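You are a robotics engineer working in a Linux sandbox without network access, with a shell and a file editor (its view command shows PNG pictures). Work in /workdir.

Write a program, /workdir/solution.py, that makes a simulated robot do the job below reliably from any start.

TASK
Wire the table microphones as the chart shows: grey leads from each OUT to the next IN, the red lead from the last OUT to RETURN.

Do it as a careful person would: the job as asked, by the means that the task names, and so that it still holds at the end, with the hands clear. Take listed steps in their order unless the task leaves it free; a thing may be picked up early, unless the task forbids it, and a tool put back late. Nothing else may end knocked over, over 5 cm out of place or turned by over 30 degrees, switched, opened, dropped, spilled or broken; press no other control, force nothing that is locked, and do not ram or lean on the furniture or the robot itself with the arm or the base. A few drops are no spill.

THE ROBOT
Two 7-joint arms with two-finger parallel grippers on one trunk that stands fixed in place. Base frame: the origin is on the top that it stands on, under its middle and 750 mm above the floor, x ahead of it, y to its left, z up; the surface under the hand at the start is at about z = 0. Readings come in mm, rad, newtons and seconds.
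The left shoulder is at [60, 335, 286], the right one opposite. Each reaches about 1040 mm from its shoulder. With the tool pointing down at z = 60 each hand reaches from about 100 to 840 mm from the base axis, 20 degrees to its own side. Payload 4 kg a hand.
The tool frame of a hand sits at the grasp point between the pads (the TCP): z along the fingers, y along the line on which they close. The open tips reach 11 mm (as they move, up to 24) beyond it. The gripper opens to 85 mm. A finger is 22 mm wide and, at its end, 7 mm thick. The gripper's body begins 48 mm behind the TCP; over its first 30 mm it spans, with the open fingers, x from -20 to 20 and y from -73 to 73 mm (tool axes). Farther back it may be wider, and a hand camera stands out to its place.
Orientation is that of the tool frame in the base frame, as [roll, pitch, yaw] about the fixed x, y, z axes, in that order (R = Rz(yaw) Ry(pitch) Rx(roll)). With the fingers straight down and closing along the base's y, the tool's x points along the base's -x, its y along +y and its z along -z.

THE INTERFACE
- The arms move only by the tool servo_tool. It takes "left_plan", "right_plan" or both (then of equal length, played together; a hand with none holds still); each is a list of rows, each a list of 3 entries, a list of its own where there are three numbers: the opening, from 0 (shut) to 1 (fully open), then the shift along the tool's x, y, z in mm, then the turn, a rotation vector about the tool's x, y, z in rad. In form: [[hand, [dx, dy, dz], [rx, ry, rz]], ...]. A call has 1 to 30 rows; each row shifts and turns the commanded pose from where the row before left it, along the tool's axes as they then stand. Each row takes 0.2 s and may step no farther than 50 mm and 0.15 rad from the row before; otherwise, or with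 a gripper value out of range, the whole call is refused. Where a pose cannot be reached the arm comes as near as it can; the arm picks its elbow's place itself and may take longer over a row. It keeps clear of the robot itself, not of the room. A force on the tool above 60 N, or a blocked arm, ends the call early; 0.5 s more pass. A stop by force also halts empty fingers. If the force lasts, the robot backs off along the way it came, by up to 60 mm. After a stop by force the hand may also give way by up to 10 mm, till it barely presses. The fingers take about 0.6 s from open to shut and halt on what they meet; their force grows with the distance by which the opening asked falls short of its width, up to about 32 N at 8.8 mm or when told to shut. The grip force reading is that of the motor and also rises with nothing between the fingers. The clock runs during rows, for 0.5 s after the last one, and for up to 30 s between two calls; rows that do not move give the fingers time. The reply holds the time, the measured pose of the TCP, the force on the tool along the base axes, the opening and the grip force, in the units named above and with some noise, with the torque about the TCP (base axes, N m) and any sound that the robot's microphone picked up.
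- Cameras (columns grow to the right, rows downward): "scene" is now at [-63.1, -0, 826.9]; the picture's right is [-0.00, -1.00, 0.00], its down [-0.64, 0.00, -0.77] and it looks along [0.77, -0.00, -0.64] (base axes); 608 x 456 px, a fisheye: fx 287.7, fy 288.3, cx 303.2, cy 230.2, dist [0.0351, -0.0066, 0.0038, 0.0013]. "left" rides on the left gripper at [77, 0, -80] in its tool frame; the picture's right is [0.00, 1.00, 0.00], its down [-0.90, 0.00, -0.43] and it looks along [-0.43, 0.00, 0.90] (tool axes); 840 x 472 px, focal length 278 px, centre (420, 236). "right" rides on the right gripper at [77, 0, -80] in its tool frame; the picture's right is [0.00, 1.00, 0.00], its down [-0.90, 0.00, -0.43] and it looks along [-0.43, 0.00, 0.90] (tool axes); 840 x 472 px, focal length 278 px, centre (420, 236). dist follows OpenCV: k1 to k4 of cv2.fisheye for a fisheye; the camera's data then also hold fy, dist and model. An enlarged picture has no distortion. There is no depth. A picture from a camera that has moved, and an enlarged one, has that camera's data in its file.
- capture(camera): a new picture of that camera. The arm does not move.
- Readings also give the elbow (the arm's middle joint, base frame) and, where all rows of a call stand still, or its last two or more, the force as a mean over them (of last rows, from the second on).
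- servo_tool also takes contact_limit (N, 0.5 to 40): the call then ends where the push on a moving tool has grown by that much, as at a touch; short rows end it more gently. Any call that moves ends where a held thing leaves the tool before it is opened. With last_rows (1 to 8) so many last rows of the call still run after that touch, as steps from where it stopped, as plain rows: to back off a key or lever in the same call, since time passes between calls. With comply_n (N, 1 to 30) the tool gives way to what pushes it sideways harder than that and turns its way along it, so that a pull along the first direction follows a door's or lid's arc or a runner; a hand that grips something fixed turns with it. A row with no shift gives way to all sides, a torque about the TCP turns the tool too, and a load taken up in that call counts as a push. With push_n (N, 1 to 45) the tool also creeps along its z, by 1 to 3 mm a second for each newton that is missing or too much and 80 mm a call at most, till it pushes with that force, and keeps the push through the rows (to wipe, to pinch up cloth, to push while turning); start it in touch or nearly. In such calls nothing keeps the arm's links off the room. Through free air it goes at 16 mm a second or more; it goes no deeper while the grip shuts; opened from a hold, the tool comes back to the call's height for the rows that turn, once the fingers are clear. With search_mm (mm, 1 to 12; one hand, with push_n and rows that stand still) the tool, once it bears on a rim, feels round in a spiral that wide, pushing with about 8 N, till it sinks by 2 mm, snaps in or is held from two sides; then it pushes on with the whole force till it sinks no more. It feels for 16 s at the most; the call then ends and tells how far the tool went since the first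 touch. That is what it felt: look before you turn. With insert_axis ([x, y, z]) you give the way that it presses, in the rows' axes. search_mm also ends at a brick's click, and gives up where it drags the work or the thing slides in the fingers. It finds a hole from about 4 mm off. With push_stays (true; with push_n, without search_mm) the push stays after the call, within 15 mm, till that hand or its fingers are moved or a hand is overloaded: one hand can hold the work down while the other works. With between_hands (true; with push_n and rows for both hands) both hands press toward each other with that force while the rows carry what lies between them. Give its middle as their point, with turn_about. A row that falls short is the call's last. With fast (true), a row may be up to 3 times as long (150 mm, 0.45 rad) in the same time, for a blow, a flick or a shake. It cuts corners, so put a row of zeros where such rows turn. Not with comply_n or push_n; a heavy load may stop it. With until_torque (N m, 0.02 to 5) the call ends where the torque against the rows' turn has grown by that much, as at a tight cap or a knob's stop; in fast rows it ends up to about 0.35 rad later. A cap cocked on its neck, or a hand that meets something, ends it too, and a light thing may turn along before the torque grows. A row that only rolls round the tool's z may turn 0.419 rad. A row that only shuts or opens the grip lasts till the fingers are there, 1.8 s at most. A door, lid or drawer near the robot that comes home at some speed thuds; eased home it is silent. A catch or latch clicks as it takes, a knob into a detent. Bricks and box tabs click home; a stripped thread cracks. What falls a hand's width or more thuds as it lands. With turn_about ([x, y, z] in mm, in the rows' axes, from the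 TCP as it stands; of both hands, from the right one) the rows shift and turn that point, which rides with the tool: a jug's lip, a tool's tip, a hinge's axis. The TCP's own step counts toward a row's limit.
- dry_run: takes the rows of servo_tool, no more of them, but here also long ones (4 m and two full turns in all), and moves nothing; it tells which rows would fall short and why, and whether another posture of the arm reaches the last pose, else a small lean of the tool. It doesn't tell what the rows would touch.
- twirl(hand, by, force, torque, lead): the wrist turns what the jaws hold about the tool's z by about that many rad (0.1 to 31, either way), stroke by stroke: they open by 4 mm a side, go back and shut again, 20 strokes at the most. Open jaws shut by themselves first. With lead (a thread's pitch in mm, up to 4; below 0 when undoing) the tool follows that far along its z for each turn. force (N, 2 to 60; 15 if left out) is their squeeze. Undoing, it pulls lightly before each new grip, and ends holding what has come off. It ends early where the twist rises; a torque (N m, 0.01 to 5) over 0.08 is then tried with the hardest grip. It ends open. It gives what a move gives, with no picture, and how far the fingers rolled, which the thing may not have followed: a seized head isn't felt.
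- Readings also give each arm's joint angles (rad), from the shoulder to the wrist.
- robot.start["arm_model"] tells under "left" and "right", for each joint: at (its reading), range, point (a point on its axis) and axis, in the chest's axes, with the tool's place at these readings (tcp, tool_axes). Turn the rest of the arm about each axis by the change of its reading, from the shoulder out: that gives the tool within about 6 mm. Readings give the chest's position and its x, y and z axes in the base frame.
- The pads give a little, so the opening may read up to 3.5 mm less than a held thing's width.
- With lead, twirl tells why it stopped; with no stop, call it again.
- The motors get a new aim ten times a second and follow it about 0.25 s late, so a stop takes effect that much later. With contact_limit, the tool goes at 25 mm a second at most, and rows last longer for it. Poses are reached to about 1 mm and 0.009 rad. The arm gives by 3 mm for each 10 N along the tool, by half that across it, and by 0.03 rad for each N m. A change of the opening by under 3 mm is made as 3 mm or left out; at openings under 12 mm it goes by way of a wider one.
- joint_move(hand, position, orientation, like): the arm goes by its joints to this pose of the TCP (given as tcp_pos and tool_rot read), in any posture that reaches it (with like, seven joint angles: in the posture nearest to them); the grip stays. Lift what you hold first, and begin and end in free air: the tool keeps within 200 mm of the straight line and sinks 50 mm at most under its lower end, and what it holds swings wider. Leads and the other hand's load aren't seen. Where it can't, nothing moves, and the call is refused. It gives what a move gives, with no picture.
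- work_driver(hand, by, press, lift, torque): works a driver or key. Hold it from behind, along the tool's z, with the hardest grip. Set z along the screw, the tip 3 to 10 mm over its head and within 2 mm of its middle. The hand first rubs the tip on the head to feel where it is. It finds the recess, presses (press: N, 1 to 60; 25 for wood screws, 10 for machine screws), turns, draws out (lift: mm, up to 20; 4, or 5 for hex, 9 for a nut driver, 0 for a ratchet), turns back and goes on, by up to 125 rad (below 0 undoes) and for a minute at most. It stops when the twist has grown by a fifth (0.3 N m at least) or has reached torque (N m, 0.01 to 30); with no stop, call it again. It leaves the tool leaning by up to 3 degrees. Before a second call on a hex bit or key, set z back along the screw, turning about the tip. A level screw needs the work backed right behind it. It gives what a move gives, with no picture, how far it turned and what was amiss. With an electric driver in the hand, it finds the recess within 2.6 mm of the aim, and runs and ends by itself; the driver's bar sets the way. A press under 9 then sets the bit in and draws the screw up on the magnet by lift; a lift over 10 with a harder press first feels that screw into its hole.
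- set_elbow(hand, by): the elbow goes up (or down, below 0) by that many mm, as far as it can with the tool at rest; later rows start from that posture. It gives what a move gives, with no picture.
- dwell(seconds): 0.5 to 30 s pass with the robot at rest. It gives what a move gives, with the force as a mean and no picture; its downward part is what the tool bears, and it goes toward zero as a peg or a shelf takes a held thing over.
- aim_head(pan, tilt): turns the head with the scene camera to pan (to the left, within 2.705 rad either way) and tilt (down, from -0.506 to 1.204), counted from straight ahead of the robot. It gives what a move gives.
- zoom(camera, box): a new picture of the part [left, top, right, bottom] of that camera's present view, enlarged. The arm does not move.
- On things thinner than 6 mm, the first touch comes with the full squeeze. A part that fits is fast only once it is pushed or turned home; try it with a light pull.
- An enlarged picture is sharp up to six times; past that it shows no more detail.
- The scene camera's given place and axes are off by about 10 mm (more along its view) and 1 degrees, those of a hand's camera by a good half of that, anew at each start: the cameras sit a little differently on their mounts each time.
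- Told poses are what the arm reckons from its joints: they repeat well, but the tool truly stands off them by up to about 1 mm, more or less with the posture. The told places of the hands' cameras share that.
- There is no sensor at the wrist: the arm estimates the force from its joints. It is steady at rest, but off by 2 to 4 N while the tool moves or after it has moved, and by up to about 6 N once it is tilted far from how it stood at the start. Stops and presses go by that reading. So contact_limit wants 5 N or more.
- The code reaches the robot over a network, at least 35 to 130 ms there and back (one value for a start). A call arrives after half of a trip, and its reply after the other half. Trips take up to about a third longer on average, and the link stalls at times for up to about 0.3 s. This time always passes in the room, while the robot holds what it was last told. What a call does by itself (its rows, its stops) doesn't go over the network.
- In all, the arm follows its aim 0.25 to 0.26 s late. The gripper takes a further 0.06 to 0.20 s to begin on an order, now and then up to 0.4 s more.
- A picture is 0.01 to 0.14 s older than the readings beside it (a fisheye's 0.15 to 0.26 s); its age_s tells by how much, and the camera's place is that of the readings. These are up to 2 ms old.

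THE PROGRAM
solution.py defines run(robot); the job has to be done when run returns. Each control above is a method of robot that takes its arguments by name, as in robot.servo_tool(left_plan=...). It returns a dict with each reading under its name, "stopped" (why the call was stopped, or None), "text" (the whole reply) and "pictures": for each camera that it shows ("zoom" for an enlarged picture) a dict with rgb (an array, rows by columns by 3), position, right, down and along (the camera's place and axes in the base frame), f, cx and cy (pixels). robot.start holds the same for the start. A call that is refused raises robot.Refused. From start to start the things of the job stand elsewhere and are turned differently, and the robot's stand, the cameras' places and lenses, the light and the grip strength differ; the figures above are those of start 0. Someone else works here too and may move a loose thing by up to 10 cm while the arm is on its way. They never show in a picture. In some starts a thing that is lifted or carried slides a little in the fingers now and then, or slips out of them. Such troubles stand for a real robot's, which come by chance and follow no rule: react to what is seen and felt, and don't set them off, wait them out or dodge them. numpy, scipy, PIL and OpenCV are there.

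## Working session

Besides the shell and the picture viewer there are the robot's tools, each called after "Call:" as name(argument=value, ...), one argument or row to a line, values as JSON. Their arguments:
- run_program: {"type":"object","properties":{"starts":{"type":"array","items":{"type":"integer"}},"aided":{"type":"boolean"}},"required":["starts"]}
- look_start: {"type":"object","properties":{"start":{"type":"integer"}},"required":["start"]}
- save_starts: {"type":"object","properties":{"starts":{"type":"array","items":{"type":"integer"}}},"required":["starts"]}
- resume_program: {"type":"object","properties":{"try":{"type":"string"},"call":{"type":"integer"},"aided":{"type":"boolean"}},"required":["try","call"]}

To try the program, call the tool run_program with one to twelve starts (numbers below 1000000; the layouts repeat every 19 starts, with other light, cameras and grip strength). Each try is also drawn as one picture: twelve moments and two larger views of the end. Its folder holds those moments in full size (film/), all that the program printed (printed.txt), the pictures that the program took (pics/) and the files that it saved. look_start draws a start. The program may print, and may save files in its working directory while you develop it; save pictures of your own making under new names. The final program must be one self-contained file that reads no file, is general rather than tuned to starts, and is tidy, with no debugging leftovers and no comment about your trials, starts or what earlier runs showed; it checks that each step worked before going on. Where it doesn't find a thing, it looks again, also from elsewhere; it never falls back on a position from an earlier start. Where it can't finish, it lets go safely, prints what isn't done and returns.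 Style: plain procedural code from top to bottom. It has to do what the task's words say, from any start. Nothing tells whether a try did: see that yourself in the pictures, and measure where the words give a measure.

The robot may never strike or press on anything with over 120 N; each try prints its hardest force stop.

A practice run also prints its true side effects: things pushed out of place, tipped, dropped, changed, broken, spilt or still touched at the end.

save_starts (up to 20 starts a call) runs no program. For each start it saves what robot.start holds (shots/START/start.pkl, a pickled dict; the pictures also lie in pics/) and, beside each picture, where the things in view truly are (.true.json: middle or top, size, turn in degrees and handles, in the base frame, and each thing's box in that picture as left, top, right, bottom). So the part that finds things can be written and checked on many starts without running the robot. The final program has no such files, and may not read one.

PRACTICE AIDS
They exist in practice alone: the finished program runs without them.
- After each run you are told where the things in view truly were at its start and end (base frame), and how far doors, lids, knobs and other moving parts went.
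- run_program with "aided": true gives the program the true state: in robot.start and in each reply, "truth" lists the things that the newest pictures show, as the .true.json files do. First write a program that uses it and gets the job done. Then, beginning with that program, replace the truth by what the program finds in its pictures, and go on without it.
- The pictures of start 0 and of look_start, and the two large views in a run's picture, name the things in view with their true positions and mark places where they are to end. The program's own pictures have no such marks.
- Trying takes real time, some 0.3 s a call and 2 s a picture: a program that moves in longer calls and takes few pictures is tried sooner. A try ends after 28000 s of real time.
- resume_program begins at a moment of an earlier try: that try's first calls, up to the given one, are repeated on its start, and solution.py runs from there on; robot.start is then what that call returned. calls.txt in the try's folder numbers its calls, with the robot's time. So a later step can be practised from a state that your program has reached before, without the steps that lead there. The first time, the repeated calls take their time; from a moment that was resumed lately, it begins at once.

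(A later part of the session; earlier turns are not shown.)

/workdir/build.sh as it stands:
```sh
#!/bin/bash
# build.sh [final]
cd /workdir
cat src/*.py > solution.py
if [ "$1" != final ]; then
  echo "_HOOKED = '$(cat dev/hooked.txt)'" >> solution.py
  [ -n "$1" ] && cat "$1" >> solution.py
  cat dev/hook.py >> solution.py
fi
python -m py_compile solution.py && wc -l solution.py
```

View /workdir/runs/060_start2030/film.png

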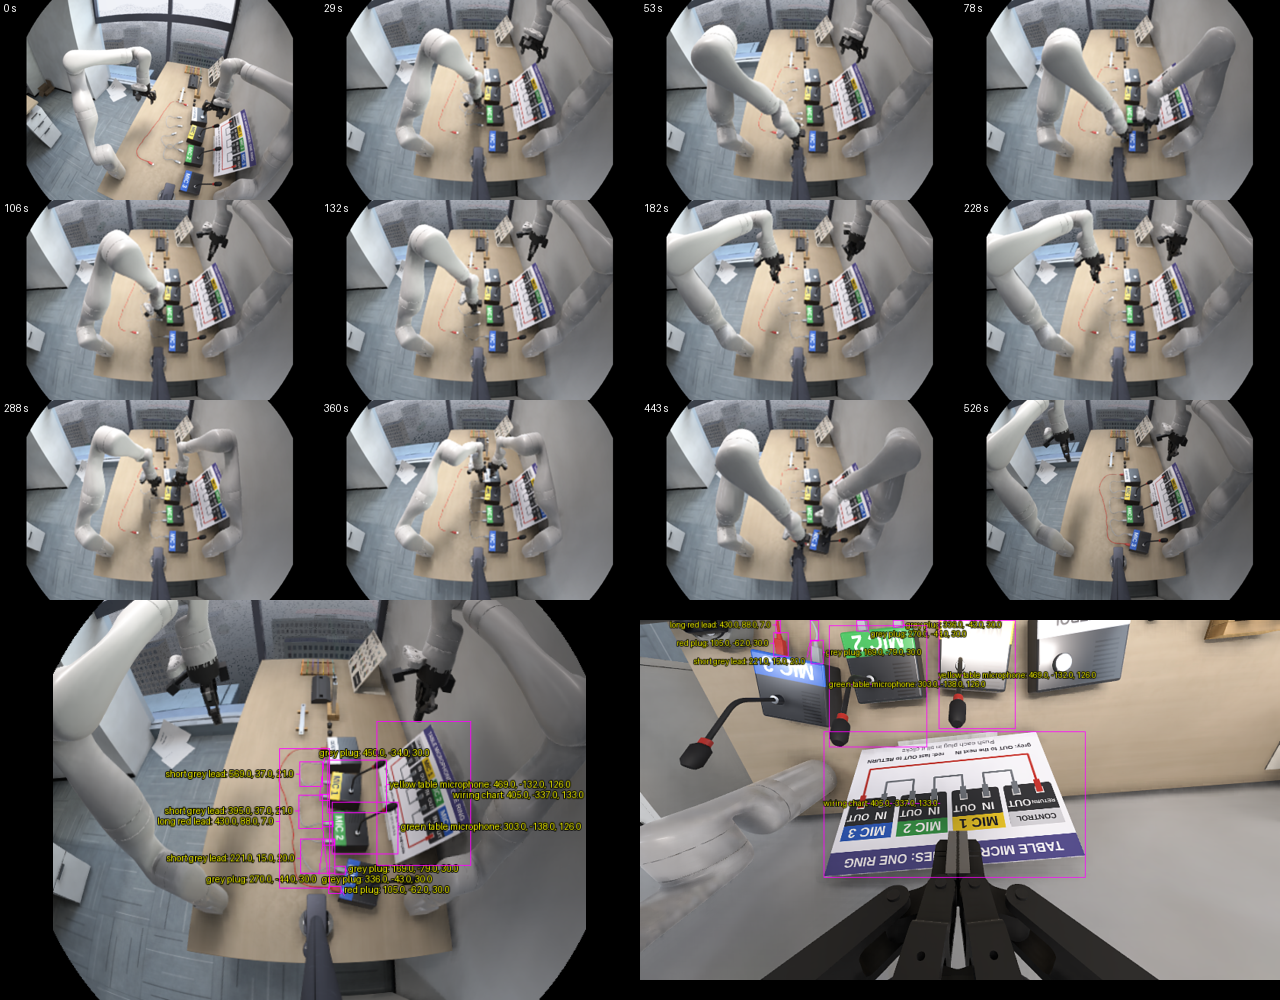

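```bash
cd /workdir && grep -l "leant on" runs/060*/log.txt | head; ./build.sh final && wc -l solution.py && awk 'length>120' solution.py | head -3; sed -n 1,330p solution.py
```

```text
1446 solution.py
1446 solution.py
"""Wire CONTROL, MIC 1, MIC 2 and MIC 3 into one ring.

For each socket one hand picks up the plug and pushes it in till it snaps,
while the other hand holds the box down. Lengths are in mm, angles in rad.
"""
import contextlib
import itertools

import cv2
import numpy as np
from scipy.spatial.transform import Rotation

UP = np.array([0.0, 0.0, 1.0])
ALL_ROUND = np.arange(-np.pi, np.pi, np.pi / 18)
HANDS = ('left', 'right')
SIDE = {'left': 1.0, 'right': -1.0}
UPPER_ARM, FOREARM, WRIST = 421.0, 314.0, 310.0
SIDESTEPS = (-200, -110, -45, 0, 45, 110, 200)
HOVER = 60.0
FRONT_GAP = 30.0
HOLD_FORCE = 36
ARM_GIVE = 0.65
SET_BACK = {'grey': (-20, -55), 'red': (-110, -140, -55)}
VIEWPOINTS = ((0, 0), (0, 90), (120, 0), (0, -90), (0, 260), (0, -260))

# A box's own axes start on the table under the middle of its front: inward, left, up.
BOXES = ('CONTROL', 'MIC 1', 'MIC 2', 'MIC 3')
BOX_WIDTH = {'CONTROL': 160.0, 'MIC 1': 130.0, 'MIC 2': 130.0, 'MIC 3': 130.0}
BOX_DEPTH = {'CONTROL': 130.0, 'MIC 1': 116.0, 'MIC 2': 116.0, 'MIC 3': 116.0}
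SOCKET_SIDE = {'CONTROL': 40.0, 'MIC 1': 33.0, 'MIC 2': 33.0, 'MIC 3': 33.0}
BOX_TOP = 66.0
LABEL_DEPTH = 44.0
SOCKET_HEIGHT = 30.0
SOCKET_FRAME = (11.6, 9.6)
SOCKET_HOLE = (6.5, 4.5)
GOOSENECK = np.array([[77, -24, 66, 9], [77, -24, 145, 6], [86, -24, 168, 6],
                      [130, -24, 218, 10], [150, -24, 235, 18]], float)
KNOB = np.array([[90, -40, 68, 17]], float)

# The sockets as the chart joins them; each lead joins two that follow each other.
SOCKETS = (('CONTROL', 'OUT'), ('MIC 1', 'IN'), ('MIC 1', 'OUT'), ('MIC 2', 'IN'),
           ('MIC 2', 'OUT'), ('MIC 3', 'IN'), ('MIC 3', 'OUT'), ('CONTROL', 'RETURN'))

# A plug's own axes start in the middle of its body: toward the tip, left, up.
BODY = np.array([13.0, 7.5, 6.5])
TIP_END = 25.0
BOOT_END = -24.0
LYING_HEIGHT = 5.5
OWN_COLOUR = {'grey': 0.5, 'red': 0.3}
GREY_CABLE = 270.0
CABLE_STEP = 3.0

# The hand camera's nominal place and axes, and the finger tips, in the tool frame.
CAMERA_AT = np.array([77.0, 0.0, -80.0])
CAMERA_AXES = np.array([[0.0, 1.0, 0.0], [-0.9026, 0.0, -0.4305], [-0.4305, 0.0, 0.9026]])
OPEN_TIP = 10.5
SHUT_TIP = 23.3

# The hand as rounded blocks in the tool frame: middle, half sizes, rounding.
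HAND_SHAPE = np.array([[0, 0, 2, 11, 20, 21, 0], [0, 0, -32, 16, 42, 18, 0], [0, 0, -72, 10, 58, 17, 10],
                       [0, 0, -230, 0, 0, 105, 44], [-44, 0, -101, 13, 15, 19, 0], [60, 0, -99, 37, 14, 16, 0],
                       [57, 0, -152, 13, 35, 6, 10]], float)


class Miss(Exception):
    """A step did not work; the hands clear away and the program looks again."""


# ---------------------------------------------------------------- the chart

def colour_of(socket):
    return 'red' if SOCKETS.index(socket) >= 6 else 'grey'


def partner_of(socket):
    return SOCKETS[SOCKETS.index(socket) ^ 1]


def socket_side(socket):
    return SOCKET_SIDE[socket[0]] * (-1 if socket[1] == 'OUT' else 1)


# ---------------------------------------------------------------- geometry

def direction(angle):
    return np.array([np.cos(angle), np.sin(angle), 0.0])


def bearing(vector):
    return np.arctan2(vector[1], vector[0])


def wrap(angle):
    return (angle + np.pi) % (2 * np.pi) - np.pi


def turned(rotation_vector):
    return Rotation.from_rotvec(rotation_vector).as_matrix()


def to_world(pose, points):
    """Points given in the own axes of a thing that stands at pose (x, y, heading)."""
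    return np.asarray(points, float) @ turned(UP * pose[2]).T + [pose[0], pose[1], 0.0]


def beyond(pose, ahead, left=0.0):
    return np.r_[to_world(pose, [ahead, left, 0.0])[:2], pose[2]]


def to_own(pose, points):
    return (np.asarray(points, float) - [pose[0], pose[1], 0.0]) @ turned(UP * pose[2])


def corners(xs, ys, zs):
    return np.array(list(itertools.product(xs, ys, zs)), float)


def tool_axes(stance):
    """A stance is a hand's (x, y, z, heading, lean, roll).

    The fingers point down, with the camera behind them; lean tips them toward the heading, roll to its left.
    """
    return Rotation.from_euler('ZXY', [stance[3], stance[5], -stance[4]]).as_matrix() * [-1.0, 1.0, -1.0]


def stance_with(tool_point, place, heading, lean=0.0, roll=0.0):
    """The stance that brings a point of the tool frame to a place."""
    stance = np.r_[place, heading, lean, roll]
    stance[:3] -= tool_axes(stance) @ tool_point
    return stance


def shifted(stance, shift):
    return stance + np.r_[shift, 0.0, 0.0, 0.0]


def lens_of(picture):
    return {'f': picture['f'], 'centre': np.array([picture['cx'], picture['cy']]) - 0.5}


def project(view, points):
    seen = (np.asarray(points, float) - view['at']) @ view['axes'].T
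    return view['f'] * seen[..., :2] / np.maximum(seen[..., 2:], 1.0) + view['centre']


def on_level(view, pixels, height):
    """Where the rays through these pixels meet a level plane."""
    flat = (np.asarray(pixels, float) - view['centre']) / view['f']
    rays = np.concatenate([flat, np.ones_like(flat[..., :1])], -1) @ view['axes']
    return view['at'] + rays * (height - view['at'][2]) / np.minimum(rays[..., 2:], -1e-3)


def sample(image, pixels, outside=0.0):
    pixels = np.asarray(pixels, np.float32)
    flat = pixels.reshape(-1, 2)
    padded = np.concatenate([flat, np.zeros((-len(flat) % 512, 2), np.float32)])
    values = cv2.remap(image, padded.reshape(-1, 512, 2), None, cv2.INTER_LINEAR,
                       borderMode=cv2.BORDER_CONSTANT, borderValue=(outside,) * 3)
    return values.reshape((-1,) + image.shape[2:])[:len(flat)].reshape(pixels.shape[:-1] + image.shape[2:])


def blur(image, sigma):
    return cv2.GaussianBlur(image.astype(np.float32), (0, 0), sigma)


def ramp(value, low, high):
    return np.clip((value - low) / (high - low), 0.0, 1.0)


# ---------------------------------------------------------------- fitting outlines to pictures

def edge(start, end, brighter, count):
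    """Points on a straight edge, each with the edge's run and the way to its brighter side."""
    points = np.linspace(start, end, count)
    run = (points[-1] - points[0]) / np.linalg.norm(points[-1] - points[0])
    return np.stack([points, points + 0.1 * run, points + 0.1 * np.asarray(brighter, float)], 1)


def edge_normals(pixels):
    run, side = pixels[..., 1, :] - pixels[..., 0, :], pixels[..., 2, :] - pixels[..., 0, :]
    normals = np.stack([-run[..., 1], run[..., 0]], -1)
    normals /= np.linalg.norm(normals, axis=-1, keepdims=True) + 1e-12
    return normals * np.sign((normals * side).sum(-1, keepdims=True))


def edge_contrast(image, pixels, gap):
    """How much brighter the picture is on the brighter side of each edge point."""
    step = edge_normals(pixels) * gap
    return np.nan_to_num(sample(image, pixels[..., 0, :] + step, np.nan)
                         - sample(image, pixels[..., 0, :] - step, np.nan))


def fit_edges(image, edges, locate, guess, spread, reaches, least):
    """Adjust the values that locate(values, points) takes till the edges lie on the picture's.

    Returns the values and, for each edge point, whether the picture bears it out.
    """
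    guess, spread = np.asarray(guess, float), np.asarray(spread, float)
    values = guess.copy()
    for reach in reaches:
        pixels = locate(values, edges)
        at, normals = pixels[:, 0], edge_normals(pixels)
        steps = np.arange(-reach - 1.5, reach + 1.6, 0.5)
        profile = sample(image, at[:, None] + steps[:, None] * normals[:, None], np.nan)
        rise = np.nan_to_num(profile[:, 6:] - profile[:, :-6])
        steps = steps[3:-3]
        peak = np.argmax(rise * (1 - 0.5 * (steps / reach) ** 2), 1)
        strength = rise[np.arange(len(rise)), peak]
        near = np.clip(rise - 0.6 * strength[:, None], 0, None) * (np.abs(steps - steps[peak, None]) <= 3)
        offset = (near * steps).sum(1) / (near.sum(1) + 1e-9)
        slopes = np.stack([((locate(values + 1e-3 * row, edges[:, 0]) - at) * normals).sum(1) * 1e3
                           for row in np.diag(spread)], 1)
        change = np.zeros(len(values))
        for scale in np.geomspace(reach, max(0.7, reach / 8), 6):
            weight = (strength > least) / (1 + ((offset - slopes @ change) / scale) ** 2) ** 2 / 4
            change = np.linalg.solve(slopes.T * weight @ slopes + np.eye(len(values)),
                                     slopes.T * weight @ offset - (values - guess) / spread)
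        values = values + change * spread
    return values, (strength > least) & (np.abs(offset - slopes @ change) < 1.8)


def finger_edges(width):
    edges = []
    for side in (1, -1):
        inner, outer = side * width / 2, side * (width / 2 + 6.0)
        edges += [edge([-11, inner, OPEN_TIP - 35], [-11, inner, OPEN_TIP - 6], [0, -side, 0], 24),
                  edge([-6, inner, OPEN_TIP], [6, inner, OPEN_TIP], [0, -side, 0], 12),
                  edge([9.0, inner + side * 1.5, OPEN_TIP - 0.8], [9.0, outer - side, OPEN_TIP - 0.8], [1, 0, 1], 12),
                  edge([11, outer, OPEN_TIP - 10], [11, outer, OPEN_TIP - 5], [0, side, 0], 6)]
    return np.concatenate(edges)


def fit_camera_mount(picture, width):
    """The camera's true place and axes in the tool frame, from where it sees the open fingers."""
    pivot = np.array([0.0, 0.0, OPEN_TIP])

    def mount(values):
        turn = turned(values[3:])
        return pivot + turn @ (CAMERA_AT + values[:3] - pivot), CAMERA_AXES @ turn.T

    def locate(values, points):
        at, axes = mount(values)
        return project({'at': at, 'axes': axes, **lens_of(picture)}, points)

    grey = blur(picture['rgb'].mean(2), 1.0)
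    light = np.clip(grey / np.percentile(grey, 70), 0.0, 0.8)
    edges = finger_edges(width)
    shifts = corners(*[np.arange(-20, 21, 1.5)] * 3)
    pixels = np.stack([locate(np.zeros(6), edges[::3] - shift) for shift in shifts])
    best = shifts[np.argmax(np.minimum(edge_contrast(light, pixels, 6.0), 0.35).sum(1))]
    values, good = fit_edges(light, edges, locate, np.r_[best, 0, 0, 0], [8, 8, 8, 0.006, 0.006, 0.006],
                             (10, 6, 3, 3), 0.08)
    return mount(values) if min(part.mean() for part in np.split(good, 2)) > 0.55 else None


# ---------------------------------------------------------------- finding the boxes

def grid(pose, xs, ys, height):
    """Points of a level plane, with rows along the pose's heading and columns to its left."""
    return to_world(pose, corners(xs, ys, [height])).reshape(len(xs), len(ys), 3)


def log_colours(view):
    return np.log(blur(view['rgb'], 0.8) + 8.0)


def against_table(colours, table):
    """Brightness, blueness and greenness of log colours, each counted from the table's."""
    red, green, blue = np.moveaxis(colours - table, -1, 0)
    return (red + green + blue) / 3, blue - red, green - (red + blue) / 2


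def label_likeness(name, light, blue, green):
    """How much each pixel looks like a box's label. An overexposed white one loses its blueness."""
    if name == 'MIC 1':
        return ramp(-blue, -0.05, 0.2) * ramp(green, 0.03, 0.1)
    if name == 'MIC 2':
        return ramp(green, 0.05, 0.18) * ramp(blue, 0.05, 0.2)
    if name == 'MIC 3':
        return ramp(blue, 0.42, 0.65) * ramp(green, -0.25, -0.17)
    return ramp(light, -0.25, 0.05) * ramp(blue + np.clip(light, 0, 0.4) / 2, 0.1, 0.2) * ramp(-blue, -0.55, -0.4)


def peaks(score, radius, least):
    """Indices of the local maxima of a map, the highest first."""
    tops = np.argwhere((score >= cv2.dilate(score, np.ones((2 * radius + 1,) * 2))) & (score > least))
    return [tuple(top) for top in tops[np.argsort(-score[tuple(tops.T)])]]


def find_row(view):
    """Rough poses of the boxes from the nearest row of three coloured labels; the chart's lie farther off."""
    points = grid((0, 0, 0), np.arange(-100, 950, 3), np.arange(-750, 750, 3), BOX_TOP)
    colours = sample(log_colours(view), project(view, points), np.nan)
    near = np.hypot(points[..., 0] - 400, points[..., 1]) < 300
    measures = np.nan_to_num(against_table(colours, np.nanmedian(colours[near], 0)))
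    labels = [[points[top][:2] for top in peaks(blur(label_likeness(name, *measures), 11), 25, 0.12)[:6]]
              for name in BOXES[1:]]
    rows = []
    for first, second, third in itertools.product(*labels):
        gaps = np.linalg.norm([second - first, third - second], axis=1)
        if 110 < gaps.min() and gaps.max() < 290 and gaps.sum() > 280 and (second - first) @ (third - second) > 0:
            rows.append([first + 0.54 * (first - third), first, second, third])
    if not rows:
        return None
    row = min(rows, key=lambda places: np.linalg.norm(places[1:], axis=1).sum())
    heading = bearing(row[3] - row[1]) + np.pi / 2
    return {name: np.r_[place - direction(heading)[:2] * LABEL_DEPTH / 2, heading] for name, place in zip(BOXES, row)}


def match(layers, pattern, angles, cell):
    """For each cell of the maps, the pattern's best score over the angles, and that angle.

    The pattern lists patches: layer, weight, from and to along the heading, from and to on both sides.
    """
    reach = np.ceil(max(np.hypot(max(-patch[2], patch[3]), patch[5]) for patch in pattern) / cell)
    offsets = np.arange(-reach, reach + 1) * cell
    best, best_angle = np.full((2, *layers[0].shape), -np.inf, np.float32)
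    for angle in angles:
        along, aside, _ = np.moveaxis(grid((0, 0, -angle), offsets, offsets, 0), -1, 0)
        kernels = np.zeros((len(layers), *along.shape), np.float32)
        for layer, weight, back, front, inner, outer in pattern:
            inside = np.min([along - back, front - along, np.abs(aside) - inner, outer - np.abs(aside)], 0)
            patch = ramp(inside, -cell / 2, cell / 2)
            kernels[layer] += weight * patch / patch.sum()
        score = sum(cv2.filter2D(np.float32(layer), -1, kernel) for layer, kernel in zip(layers, kernels))
        best_angle[score > best] = angle
        best = np.maximum(best, score)
    return best, best_angle
```

```bash
cd /workdir && cp solution.py /tmp/solution.061.py && python -c "
for s in [401,402,403,404,405,408,410,412,414,415,416,417]: print(s, s%19, end='; ')
"; ls shots | awk '$1>=400 && $1<1000' | head; grep -n "log.txt\|views.pkl\|open(\|truth" solution.py | head
```

```text
401 2; 402 3; 403 4; 404 5; 405 6; 408 9; 410 11; 412 13; 414 15; 415 16; 416 17; 417 18; 
```

Call:
run_program(
  starts=[401,402,403,404,405,408,410,412,414,415,416,417],
)

```text
start 401: the program ran to its end; ended at 585 s after 339 calls; force stops 0; side effects: none; picture: runs/061_start401/film.png
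truly, at the start (base frame, mm): short grey lead middle [227.0, 162.0, 3.0]; grey plug middle [278.0, 235.0, 7.0], turned -65.0 degrees; grey plug middle [316.0, 153.0, 7.0], turned -65.0 degrees; short grey lead middle [233.0, 18.0, 3.0]; grey plug middle [314.0, 56.0, 7.0], turned -95.0 degrees; grey plug middle [306.0, -34.0, 7.0], turned -95.0 degrees; short grey lead middle [172.0, -191.0, 3.0]; grey plug middle [254.0, -156.0, 7.0], turned -97.0 degrees; grey plug middle [244.0, -245.0, 7.0], turned -97.0 degrees; long red lead middle [328.0, -108.0, 4.0]; red plug middle [360.0, 210.0, 7.0], turned -85.0 degrees; red plug middle [418.0, -417.0, 7.0], turned -85.0 degrees; green table microphone middle [488.0, -147.0, 126.0], turned -90.0 degrees; control unit middle [488.0, 225.0, 39.0], turned -80.0 degrees; blue table microphone middle [488.0, -322.0, 126.0], turned -89.0 degrees; yellow table microphone middle [477.0, 24.0, 126.0], turned -95.0 degrees
truly, at the end (base frame, mm): short grey lead middle [327.0, 124.0, 21.0]; grey plug middle [420.0, 173.0, 30.0], turned -80.0 degrees; grey plug middle [386.0, 65.0, 30.0], turned -95.0 degrees; short grey lead middle [312.0, -60.0, 20.0]; grey plug middle [380.0, 0.0, 30.0], turned -95.0 degrees; grey plug middle [395.0, -117.0, 30.0], turned -88.0 degrees; short grey lead middle [319.0, -238.0, 20.0]; grey plug middle [397.0, -183.0, 30.0], turned -88.0 degrees; grey plug middle [393.0, -291.0, 30.0], turned -89.0 degrees; long red lead middle [326.0, -77.0, 11.0]; red plug middle [406.0, 252.0, 30.0], turned -80.0 degrees; red plug middle [395.0, -357.0, 30.0], turned -89.0 degrees; blue table microphone middle [488.0, -322.0, 126.0], turned -89.0 degrees; control unit middle [488.0, 225.0, 39.0],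 turned -80.0 degrees; green table microphone middle [491.0, -147.0, 126.0], turned -88.0 degrees; grooved post middle [430.0, 515.0, 114.0], turned 90.0 degrees
MIC 3 IN - the holding hand did not meet the top of the box
All eight plugs are in.

start 402: the program ran to its end; ended at 473 s after 300 calls; force stops 0; side effects: none; picture: runs/061_start402/film.png
truly, at the start (base frame, mm): short grey lead middle [646.0, 109.0, 3.0]; grey plug middle [638.0, 20.0, 7.0], turned 145.0 degrees; grey plug middle [565.0, 73.0, 7.0], turned 145.0 degrees; short grey lead middle [405.0, 99.0, 3.0]; grey plug middle [416.0, 10.0, 7.0], turned 157.0 degrees; grey plug middle [333.0, 46.0, 7.0], turned 157.0 degrees; short grey lead middle [198.0, 156.0, 3.0]; grey plug middle [275.0, 111.0, 7.0], turned -151.0 degrees; grey plug middle [197.0, 67.0, 7.0], turned -151.0 degrees; long red lead middle [417.0, 196.0, 2.0]; red plug middle [703.0, 16.0, 7.0], turned 169.0 degrees; red plug middle [85.0, 138.0, 7.0], turned 169.0 degrees; yellow table microphone middle [489.0, -139.0, 126.0], turned -175.0 degrees; wiring chart middle [410.0, -331.0, 133.0], turned -179.0 degrees; green table microphone middle [303.0, -138.0, 126.0], turned 177.0 degrees; control unit middle [664.0, -130.0, 39.0], turned -180.0 degrees
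truly, at the end (base frame, mm): short grey lead middle [568.0, 29.0, 21.0]; grey plug middle [624.0, -53.0, 30.0], turned -179.0 degrees; grey plug middle [514.0, -42.0, 30.0], turned -176.0 degrees; short grey lead middle [392.0, 29.0, 21.0]; grey plug middle [448.0, -48.0, 30.0], turned -175.0 degrees; grey plug middle [339.0, -47.0, 30.0], turned 180.0 degrees; short grey lead middle [230.0, 32.0, 21.0]; grey plug middle [273.0, -47.0, 30.0], turned 179.0 degrees; grey plug middle [177.0, -43.0, 30.0], turned 174.0 degrees; long red lead middle [416.0, 113.0, 7.0]; red plug middle [704.0, -53.0, 30.0], turned -180.0 degrees; red plug middle [111.0, -36.0, 30.0], turned 174.0 degrees; wiring chart middle [410.0, -331.0, 133.0], turned -179.0 degrees; yellow table microphone middle [490.0, -139.0, 126.0], turned -175.0 degrees; green table microphone middle [306.0, -142.0, 126.0], turned 180.0 degrees
MIC 3 OUT - the fingers met something on the way down
All eight plugs are in.

start 403: the program ran to its end; ended at 493 s after 336 calls; force stops 0; side effects: none; picture: runs/061_start403/film.png
truly, at the start (base frame, mm): short grey lead middle [573.0, 80.0, 3.0]; grey plug middle [632.0, 13.0, 7.0], turned -169.0 degrees; grey plug middle [544.0, -4.0, 7.0], turned -169.0 degrees; short grey lead middle [460.0, 127.0, 3.0]; grey plug middle [466.0, 38.0, 7.0], turned 153.0 degrees; grey plug middle [385.0, 78.0, 7.0], turned 153.0 degrees; short grey lead middle [243.0, 161.0, 4.0]; grey plug middle [311.0, 102.0, 7.0], turned -160.0 degrees; grey plug middle [226.0, 73.0, 7.0], turned -161.0 degrees; long red lead middle [419.0, 162.0, 3.0]; red plug middle [737.0, 47.0, 7.0], turned -179.0 degrees; red plug middle [107.0, 34.0, 7.0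], turned -179.0 degrees; wiring chart middle [400.0, -335.0, 133.0], turned 180.0 degrees; yellow table microphone middle [469.0, -147.0, 126.0], turned 178.0 degrees; green table microphone middle [289.0, -144.0, 126.0], turned 174.0 degrees; control unit middle [656.0, -122.0, 39.0], turned -178.0 degrees
truly, at the end (base frame, mm): short grey lead middle [559.0, 26.0, 21.0]; grey plug middle [613.0, -47.0, 30.0], turned -178.0 degrees; grey plug middle [506.0, -54.0, 30.0], turned 178.0 degrees; short grey lead middle [387.0, 24.0, 21.0]; grey plug middle [440.0, -52.0, 30.0], turned 178.0 degrees; grey plug middle [329.0, -54.0, 30.0], turned 176.0 degrees; short grey lead middle [230.0, 23.0, 15.0]; grey plug middle [263.0, -49.0, 30.0], turned 176.0 degrees; grey plug middle [180.0, -55.0, 30.0], turned 168.0 degrees; long red lead middle [426.0, 85.0, 8.0]; red plug middle [693.0, -44.0, 30.0], turned -177.0 degrees; red plug middle [115.0, -41.0, 30.0], turned 168.0 degrees; wiring chart middle [400.0, -335.0, 133.0], turned 180.0 degrees; yellow table microphone middle [470.0, -147.0, 126.0], turned 178.0 degrees; green table microphone middle [290.0, -146.0, 126.0], turned 176.0 degrees
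All eight plugs are in.

start 404: the program ran to its end; ended at 419 s after 290 calls; force stops 0; side effects: none; picture: runs/061_start404/film.png
truly, at the start (base frame, mm): short grey lead middle [644.0, 84.0, 3.0]; grey plug middle [669.0, -2.0, 7.0], turned 166.0 degrees; grey plug middle [582.0, 19.0, 7.0], turned 166.0 degrees; short grey lead middle [426.0, 162.0, 3.0]; grey plug middle [464.0, 81.0, 7.0], turned 175.0 degrees; grey plug middle [374.0, 88.0, 7.0], turned 175.0 degrees; short grey lead middle [161.0, 95.0, 3.0]; grey plug middle [228.0, 39.0, 7.0], turned -157.0 degrees; grey plug middle [145.0, 4.0, 7.0], turned -157.0 degrees; long red lead middle [417.0, 199.0, 2.0]; red plug middle [725.0, 63.0, 7.0], turned 177.0 degrees; red plug middle [96.0, 93.0, 7.0], turned 177.0 degrees; wiring chart middle [413.0, -331.0, 133.0], turned 179.0 degrees; yellow table microphone middle [456.0, -140.0, 126.0], turned -176.0 degrees; green table microphone middle [297.0, -134.0, 126.0], turned -177.0 degrees; control unit middle [650.0, -137.0, 39.0], turned -169.0 degrees
truly, at the end (base frame, mm): short grey lead middle [535.0, 20.0, 21.0]; grey plug middle [597.0, -69.0, 30.0], turned -169.0 degrees; grey plug middle [481.0, -43.0, 30.0], turned -176.0 degrees; short grey lead middle [368.0, 33.0, 20.0]; grey plug middle [416.0, -48.0, 30.0], turned -176.0 degrees; grey plug middle [325.0, -39.0, 30.0], turned -177.0 degrees; short grey lead middle [223.0, 27.0, 20.0]; grey plug middle [260.0, -42.0, 30.0], turned -177.0 degrees; grey plug middle [176.0, -58.0, 30.0], turned 171.0 degrees; long red lead middle [408.0, 116.0, 7.0]; red plug middle [676.0, -54.0, 30.0], turned -169.0 degrees; red plug middle [111.0, -48.0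, 30.0], turned 171.0 degrees; wiring chart middle [413.0, -331.0, 133.0], turned 179.0 degrees; yellow table microphone middle [456.0, -140.0, 126.0], turned -175.0 degrees
All eight plugs are in.

start 405: the program ran to its end; ended at 490 s after 547 calls; force stops 0; side effects: none; picture: runs/061_start405/film.png
truly, at the start (base frame, mm): short grey lead middle [583.0, 114.0, 3.0]; grey plug middle [618.0, 32.0, 7.0], turned 173.0 degrees; grey plug middle [529.0, 43.0, 7.0], turned 173.0 degrees; short grey lead middle [452.0, 141.0, 4.0]; grey plug middle [454.0, 49.0, 7.0], turned 153.0 degrees; grey plug middle [378.0, 97.0, 7.0], turned 153.0 degrees; short grey lead middle [258.0, 80.0, 3.0]; grey plug middle [300.0, 1.0, 7.0], turned 178.0 degrees; grey plug middle [210.0, 5.0, 7.0], turned 178.0 degrees; long red lead middle [383.0, 159.0, 3.0]; red plug middle [687.0, 17.0, 7.0], turned 176.0 degrees; red plug middle [58.0, 58.0, 7.0], turned 176.0 degrees; yellow table microphone middle [475.0, -151.0, 126.0], turned 176.0 degrees; green table microphone middle [320.0, -131.0, 126.0], turned -177.0 degrees; wiring chart middle [400.0, -335.0, 133.0], turned 180.0 degrees; control unit middle [645.0, -129.0, 39.0], turned -175.0 degrees
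truly, at the end (base frame, mm): short grey lead middle [556.0, 20.0, 20.0]; grey plug middle [600.0, -56.0, 30.0], turned -175.0 degrees; grey plug middle [514.0, -59.0, 30.0], turned 176.0 degrees; short grey lead middle [403.0, 30.0, 15.0]; grey plug middle [448.0, -55.0, 30.0], turned 177.0 degrees; grey plug middle [349.0, -36.0, 30.0], turned -177.0 degrees; short grey lead middle [231.0, 36.0, 20.0]; grey plug middle [283.0, -39.0, 30.0], turned -178.0 degrees; grey plug middle [182.0, -43.0, 30.0], turned 179.0 degrees; long red lead middle [368.0, 74.0, 8.0]; red plug middle [679.0, -49.0, 30.0], turned -175.0 degrees; red plug middle [116.0, -41.0, 30.0], turned 179.0 degrees; wiring chart middle [400.0, -335.0, 133.0], turned 180.0 degrees; yellow table microphone middle [475.0, -151.0, 126.0], turned 176.0 degrees; green table microphone middle [320.0, -131.0, 126.0], turned -177.0 degrees
All eight plugs are in.

start 408: the program ran to its end; ended at 377 s after 243 calls; force stops 0; side effects: none; picture: runs/061_start408/film.png
truly, at the start (base frame, mm): short grey lead middle [535.0, 68.0, 3.0]; grey plug middle [578.0, -11.0, 7.0], turned 179.0 degrees; grey plug middle [488.0, -9.0, 7.0], turned 179.0 degrees; short grey lead middle [363.0, 100.0, 3.0]; grey plug middle [438.0, 51.0, 7.0], turned -153.0 degrees; grey plug middle [357.0, 11.0, 7.0], turned -153.0 degrees; short grey lead middle [212.0, 77.0, 3.0]; grey plug middle [256.0, -1.0, 7.0], turned 179.0 degrees; grey plug middle [166.0, 0.0, 7.0], turned 180.0 degrees; long red lead middle [415.0, 138.0, 2.0]; red plug middle [714.0, -19.0, 7.0], turned 173.0 degrees; red plug middle [88.0, 53.0, 7.0], turned 173.0 degrees; yellow table microphone middle [470.0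, -146.0, 126.0], turned 178.0 degrees; green table microphone middle [309.0, -136.0, 126.0], turned -178.0 degrees; wiring chart middle [398.0, -331.0, 133.0], turned 179.0 degrees; control unit middle [652.0, -134.0, 39.0], turned 179.0 degrees
truly, at the end (base frame, mm): short grey lead middle [562.0, 21.0, 21.0]; grey plug middle [614.0, -57.0, 30.0], turned 180.0 degrees; grey plug middle [507.0, -53.0, 30.0], turned 178.0 degrees; short grey lead middle [390.0, 30.0, 20.0]; grey plug middle [441.0, -51.0, 30.0], turned 178.0 degrees; grey plug middle [338.0, -41.0, 30.0], turned -177.0 degrees; short grey lead middle [223.0, 29.0, 20.0]; grey plug middle [272.0, -44.0, 30.0], turned -178.0 degrees; grey plug middle [185.0, -51.0, 30.0], turned -174.0 degrees; long red lead middle [413.0, 96.0, 7.0]; red plug middle [694.0, -58.0, 30.0], turned 179.0 degrees; red plug middle [120.0, -57.0, 30.0], turned -178.0 degrees; wiring chart middle [398.0, -331.0, 133.0], turned 179.0 degrees; yellow table microphone middle [470.0, -146.0, 126.0], turned 178.0 degrees; green table microphone middle [309.0, -137.0, 126.0], turned -177.0 degrees
All eight plugs are in.

start 410: the program ran to its end; ended at 501 s after 299 calls; force stops 0; side effects: none; picture: runs/061_start410/film.png
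truly, at the start (base frame, mm): short grey lead middle [217.0, 106.0, 4.0]; grey plug middle [279.0, 166.0, 7.0], turned -82.0 degrees; grey plug middle [309.0, 56.0, 7.0], turned -97.0 degrees; short grey lead middle [247.0, -37.0, 5.0]; grey plug middle [324.0, 10.0, 7.0], turned -89.0 degrees; grey plug middle [325.0, -84.0, 7.0], turned -91.0 degrees; short grey lead middle [237.0, -161.0, 6.0]; grey plug middle [324.0, -132.0, 7.0], turned -99.0 degrees; grey plug middle [303.0, -218.0, 7.0], turned -99.0 degrees; long red lead middle [265.0, 30.0, 2.0]; red plug middle [416.0, 332.0, 7.0], turned -95.0 degrees; red plug middle [363.0, -295.0, 7.0], turned -95.0 degrees; control unit middle [462.0, 221.0, 39.0], turned -90.0 degrees; yellow table microphone middle [496.0, 30.0, 126.0], turned -90.0 degrees; black knob middle [410.0, 375.0, 13.0], turned 90.0 degrees; green table microphone middle [483.0, -122.0, 126.0], turned -94.0 degrees
truly, at the end (base frame, mm): short grey lead middle [318.0, 120.0, 21.0]; grey plug middle [385.0, 181.0, 30.0], turned -89.0 degrees; grey plug middle [402.0, 64.0, 30.0], turned -90.0 degrees; short grey lead middle [320.0, -40.0, 20.0]; grey plug middle [402.0, -2.0, 30.0], turned -90.0 degrees; grey plug middle [392.0, -86.0, 30.0], turned -92.0 degrees; short grey lead middle [318.0, -203.0, 21.0]; grey plug middle [389.0, -151.0, 30.0], turned -93.0 degrees; grey plug middle [400.0, -260.0, 30.0], turned -93.0 degrees; long red lead middle [269.0, -13.0, 7.0]; red plug middle [385.0, 261.0, 30.0], turned -90.0 degrees; red plug middle [396.0, -326.0, 30.0], turned -93.0 degrees; blue table microphone middle [492.0, -298.0, 126.0], turned -93.0 degrees; control unit middle [462.0, 221.0, 39.0], turned -90.0 degrees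; grooved post middle [430.0, 515.0, 114.0], turned 90.0 degrees; green table microphone middle [485.0, -122.0, 126.0], turned -92.0 degrees
All eight plugs are in.

start 412: the program ran to its end; ended at 458 s after 272 calls; force stops 0; side effects: none; picture: runs/061_start412/film.png
truly, at the start (base frame, mm): short grey lead middle [688.0, 66.0, 3.0]; grey plug middle [723.0, -16.0, 7.0], turned 173.0 degrees; grey plug middle [634.0, -5.0, 7.0], turned 173.0 degrees; short grey lead middle [491.0, 91.0, 3.0]; grey plug middle [550.0, 24.0, 7.0], turned -168.0 degrees; grey plug middle [462.0, 6.0, 7.0], turned -168.0 degrees; short grey lead middle [363.0, 121.0, 3.0]; grey plug middle [371.0, 32.0, 7.0], turned 155.0 degrees; grey plug middle [289.0, 69.0, 7.0], turned 156.0 degrees; long red lead middle [506.0, 185.0, 2.0]; red plug middle [820.0, 62.0, 7.0], turned 180.0 degrees; red plug middle [190.0, 65.0, 7.0], turned 180.0 degrees; green table microphone middle [352.0, -141.0, 126.0], turned -176.0 degrees; yellow table microphone middle [515.0, -138.0, 126.0], turned 176.0 degrees; blue table microphone middle [176.0, -142.0, 126.0], turned 174.0 degrees; wiring chart middle [564.0, -335.0, 133.0], turned -179.0 degrees
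truly, at the end (base frame, mm): short grey lead middle [605.0, 9.0, 18.0]; grey plug middle [655.0, -87.0, 30.0], turned -169.0 degrees; grey plug middle [551.0, -46.0, 30.0], turned 178.0 degrees; short grey lead middle [428.0, 31.0, 21.0]; grey plug middle [485.0, -44.0, 30.0], turned 178.0 degrees; grey plug middle [376.0, -45.0, 30.0], turned -174.0 degrees; short grey lead middle [265.0, 25.0, 19.0]; grey plug middle [310.0, -52.0, 30.0], turned -175.0 degrees; grey plug middle [218.0, -52.0, 30.0], turned 174.0 degrees; long red lead middle [460.0, 99.0, 7.0]; red plug middle [733.0, -71.0, 30.0], turned -168.0 degrees; red plug middle [153.0, -45.0, 30.0], turned 174.0 degrees; wiring chart middle [564.0, -335.0, 133.0], turned -179.0 degrees; green table microphone middle [353.0, -143.0, 126.0], turned -174.0 degrees; yellow table microphone middle [515.0, -139.0, 126.0], turned 178.0 degrees
All eight plugs are in.

start 414: the program ran to its end; ended at 527 s after 286 calls; force stops 0; side effects: none; picture: runs/061_start414/film.png
truly, at the start (base frame, mm): short grey lead middle [272.0, 95.0, 3.0]; grey plug middle [346.0, 126.0, 7.0], turned -86.0 degrees; grey plug middle [353.0, 37.0, 7.0], turned -88.0 degrees; short grey lead middle [188.0, 2.0, 3.0]; grey plug middle [274.0, 31.0, 7.0], turned -102.0 degrees; grey plug middle [252.0, -61.0, 7.0], turned -104.0 degrees; short grey lead middle [232.0, -207.0, 5.0]; grey plug middle [305.0, -178.0, 7.0], turned -103.0 degrees; grey plug middle [311.0, -255.0, 7.0], turned -94.0 degrees; long red lead middle [234.0, -93.0, 3.0]; red plug middle [346.0, 224.0, 7.0], turned -88.0 degrees; red plug middle [360.0, -406.0, 7.0], turned -91.0 degrees; green table microphone middle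 [478.0, -146.0, 126.0], turned -96.0 degrees; blue table microphone middle [485.0, -311.0, 126.0], turned -85.0 degrees; yellow table microphone middle [493.0, 31.0, 126.0], turned -91.0 degrees; control unit middle [471.0, 204.0, 39.0], turned -99.0 degrees
truly, at the end (base frame, mm): short grey lead middle [320.0, 141.0, 20.0]; grey plug middle [389.0, 177.0, 30.0], turned -99.0 degrees; grey plug middle [399.0, 66.0, 30.0], turned -92.0 degrees; short grey lead middle [317.0, -44.0, 16.0]; grey plug middle [398.0, 1.0, 30.0], turned -91.0 degrees; grey plug middle [388.0, -105.0, 30.0], turned -95.0 degrees; short grey lead middle [310.0, -229.0, 21.0]; grey plug middle [383.0, -171.0, 30.0], turned -95.0 degrees; grey plug middle [389.0, -286.0, 30.0], turned -85.0 degrees; long red lead middle [286.0, -65.0, 8.0]; red plug middle [402.0, 255.0, 30.0], turned -99.0 degrees; red plug middle [394.0, -352.0, 30.0], turned -85.0 degrees; blue table microphone middle [485.0, -311.0, 126.0], turned -85.0 degrees; control unit middle [471.0, 204.0, 39.0], turned -99.0 degrees; green table microphone middle [480.0, -145.0, 126.0], turned -94.0 degrees; grooved post middle [430.0, 515.0, 114.0], turned 90.0 degrees
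All eight plugs are in.

start 415: the program ran to its end; ended at 517 s after 338 calls; force stops 0; side effects: none; picture: runs/061_start415/film.png
truly, at the start (base frame, mm): short grey lead middle [571.0, 117.0, 3.0]; grey plug middle [633.0, 52.0, 7.0], turned -166.0 degrees; grey plug middle [545.0, 31.0, 7.0], turned -166.0 degrees; short grey lead middle [380.0, 91.0, 4.0]; grey plug middle [460.0, 62.0, 7.0], turned -141.0 degrees; grey plug middle [399.0, 0.0, 7.0], turned -141.0 degrees; short grey lead middle [306.0, 63.0, 4.0]; grey plug middle [337.0, -16.0, 7.0], turned 169.0 degrees; grey plug middle [248.0, -11.0, 7.0], turned 170.0 degrees; long red lead middle [523.0, 205.0, 2.0]; red plug middle [805.0, 18.0, 7.0], turned 168.0 degrees; red plug middle [190.0, 154.0, 7.0], turned 168.0 degrees; wiring chart middle [405.0, -337.0, 133.0], turned -179.0 degrees; yellow table microphone middle [469.0, -132.0, 126.0], turned 172.0 degrees; green table microphone middle [303.0, -138.0, 126.0], turned 180.0 degrees; control unit middle [664.0, -110.0, 39.0], turned -177.0 degrees
truly, at the end (base frame, mm): short grey lead middle [569.0, 37.0, 19.0]; grey plug middle [620.0, -36.0, 30.0], turned -177.0 degrees; grey plug middle [515.0, -43.0, 30.0], turned 172.0 degrees; short grey lead middle [393.0, 34.0, 20.0]; grey plug middle [450.0, -34.0, 30.0], turned 172.0 degrees; grey plug middle [334.0, -48.0, 30.0], turned -179.0 degrees; short grey lead middle [223.0, 11.0, 20.0]; grey plug middle [269.0, -48.0, 30.0], turned 178.0 degrees; grey plug middle [169.0, -81.0, 30.0], turned 164.0 degrees; long red lead middle [431.0, 90.0, 7.0]; red plug middle [105.0, -63.0, 29.0], turned 164.0 degrees; wiring chart middle [405.0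, -337.0, 133.0], turned -179.0 degrees; yellow table microphone middle [469.0, -132.0, 126.0], turned 172.0 degrees; green table microphone middle [301.0, -143.0, 126.0], turned 180.0 degrees
All eight plugs are in.

start 416: the program ran to its end; ended at 535 s after 322 calls; force stops 0; side effects: none; picture: runs/061_start416/film.png
truly, at the start (base frame, mm): short grey lead middle [257.0, 156.0, 3.0]; grey plug middle [340.0, 188.0, 7.0], turned -99.0 degrees; grey plug middle [326.0, 99.0, 7.0], turned -99.0 degrees; short grey lead middle [244.0, -58.0, 3.0]; grey plug middle [297.0, 15.0, 7.0], turned -66.0 degrees; grey plug middle [333.0, -68.0, 7.0], turned -66.0 degrees; short grey lead middle [199.0, -203.0, 3.0]; grey plug middle [264.0, -142.0, 7.0], turned -77.0 degrees; grey plug middle [284.0, -230.0, 7.0], turned -77.0 degrees; long red lead middle [181.0, -66.0, 2.0]; red plug middle [317.0, 243.0, 7.0], turned -93.0 degrees; red plug middle [288.0, -386.0, 7.0], turned -93.0 degrees; blue table microphone middle [474.0, -297.0, 126.0], turned -87.0 degrees; control unit middle [455.0, 223.0, 39.0], turned -88.0 degrees; green table microphone middle [488.0, -147.0, 126.0], turned -90.0 degrees; yellow table microphone middle [484.0, 23.0, 126.0], turned -92.0 degrees
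truly, at the end (base frame, mm): short grey lead middle [309.0, 117.0, 20.0]; grey plug middle [380.0, 180.0, 30.0], turned -88.0 degrees; grey plug middle [391.0, 58.0, 30.0], turned -92.0 degrees; short grey lead middle [315.0, -61.0, 20.0]; grey plug middle [389.0, -8.0, 30.0], turned -92.0 degrees; grey plug middle [394.0, -115.0, 30.0], turned -90.0 degrees; short grey lead middle [313.0, -225.0, 20.0]; grey plug middle [394.0, -180.0, 30.0], turned -90.0 degrees; grey plug middle [386.0, -270.0, 30.0], turned -88.0 degrees; long red lead middle [230.0, -50.0, 7.0]; red plug middle [377.0, 260.0, 30.0], turned -88.0 degrees; red plug middle [388.0, -336.0, 30.0], turned -90.0 degrees; blue table microphone middle [481.0, -301.0, 126.0], turned -89.0 degrees; control unit middle [455.0, 223.0, 39.0], turned -88.0 degrees; green table microphone middle [488.0, -147.0, 126.0], turned -90.0 degrees; grooved post middle [430.0, 515.0, 114.0], turned 90.0 degrees
All eight plugs are in.

start 417: the program ran to its end; ended at 450 s after 262 calls; force stops 0; side effects: none; picture: runs/061_start417/film.png
truly, at the start (base frame, mm): short grey lead middle [705.0, 126.0, 4.0]; grey plug middle [697.0, 36.0, 7.0], turned 147.0 degrees; grey plug middle [633.0, 84.0, 7.0], turned 152.0 degrees; short grey lead middle [468.0, 142.0, 4.0]; grey plug middle [544.0, 96.0, 7.0], turned -154.0 degrees; grey plug middle [461.0, 51.0, 7.0], turned -153.0 degrees; short grey lead middle [290.0, 140.0, 3.0]; grey plug middle [314.0, 54.0, 7.0], turned 166.0 degrees; grey plug middle [227.0, 76.0, 7.0], turned 166.0 degrees; long red lead middle [500.0, 163.0, 3.0]; red plug middle [796.0, 0.0, 7.0], turned 169.0 degrees; red plug middle [170.0, 86.0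, 7.0], turned 172.0 degrees; wiring chart middle [447.0, -329.0, 133.0], turned 178.0 degrees; yellow table microphone middle [512.0, -123.0, 126.0], turned -179.0 degrees; green table microphone middle [344.0, -124.0, 126.0], turned -178.0 degrees; blue table microphone middle [192.0, -125.0, 126.0], turned 178.0 degrees
truly, at the end (base frame, mm): short grey lead middle [597.0, 37.0, 15.0]; grey plug middle [652.0, -47.0, 30.0], turned 178.0 degrees; grey plug middle [544.0, -29.0, 30.0], turned -179.0 degrees; short grey lead middle [423.0, 46.0, 14.0]; grey plug middle [478.0, -29.0, 30.0], turned -179.0 degrees; grey plug middle [373.0, -28.0, 30.0], turned -177.0 degrees; short grey lead middle [264.0, 44.0, 20.0]; grey plug middle [307.0, -32.0, 30.0], turned -178.0 degrees; grey plug middle [224.0, -33.0, 30.0], turned -179.0 degrees; long red lead middle [483.0, 65.0, 9.0]; red plug middle [732.0, -50.0, 30.0], turned 178.0 degrees; red plug middle [159.0, -34.0, 30.0], turned 179.0 degrees; wiring chart middle [447.0, -329.0, 133.0], turned 178.0 degrees; yellow table microphone middle [512.0, -123.0, 126.0], turned -179.0 degrees; green table microphone middle [344.0, -124.0, 126.0], turned -177.0 degrees
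All eight plugs are in.
```

View /workdir/runs/061_start415/film.png

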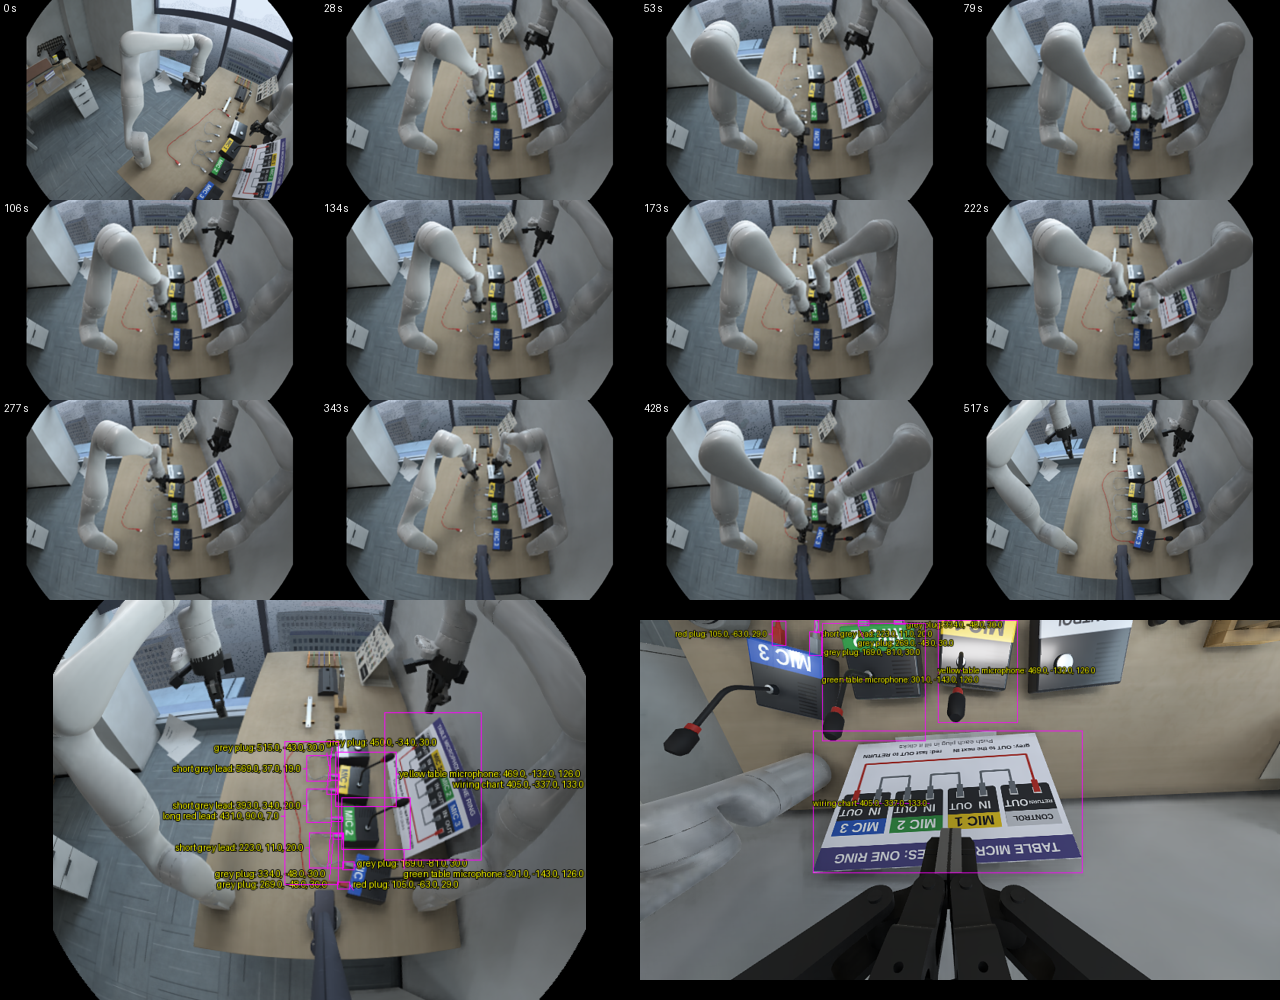

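```bash
cd /workdir && ls runs/061_start415 runs/061_start415/film | head -30; ls runs/061_start415/pics | tail -8; echo; wc -l runs/061_start405/calls.txt; cut -c1-100 runs/061_start405/calls.txt | awk '{print $3,$4}' | sort | uniq -c | sort -rn | head -8; head -3 runs/061_start405/calls.txt | cut -c1-200
```

```text
runs/061_start415:
calls.txt
film
film.png
pics
printed.txt
solution.py

runs/061_start415/film:
00_0s.png
01_28s.png
02_53s.png
03_79s.png
04_106s.png
05_134s.png
06_173s.png
07_222s.png
08_277s.png
09_343s.png
10_428s.png
11_517s.png
356_zoom.json
356_zoom.png
358_zoom.json
358_zoom.png
376_zoom.json
376_zoom.png
379_zoom.json
379_zoom.png

547 runs/061_start405/calls.txt
    310 s dry_run
    191 s servo_tool
     40 s zoom
      5 s joint_move
      1 s aim_head
1 2.6 s servo_tool
2 4.9 s servo_tool
3 6.3 s aim_head
```

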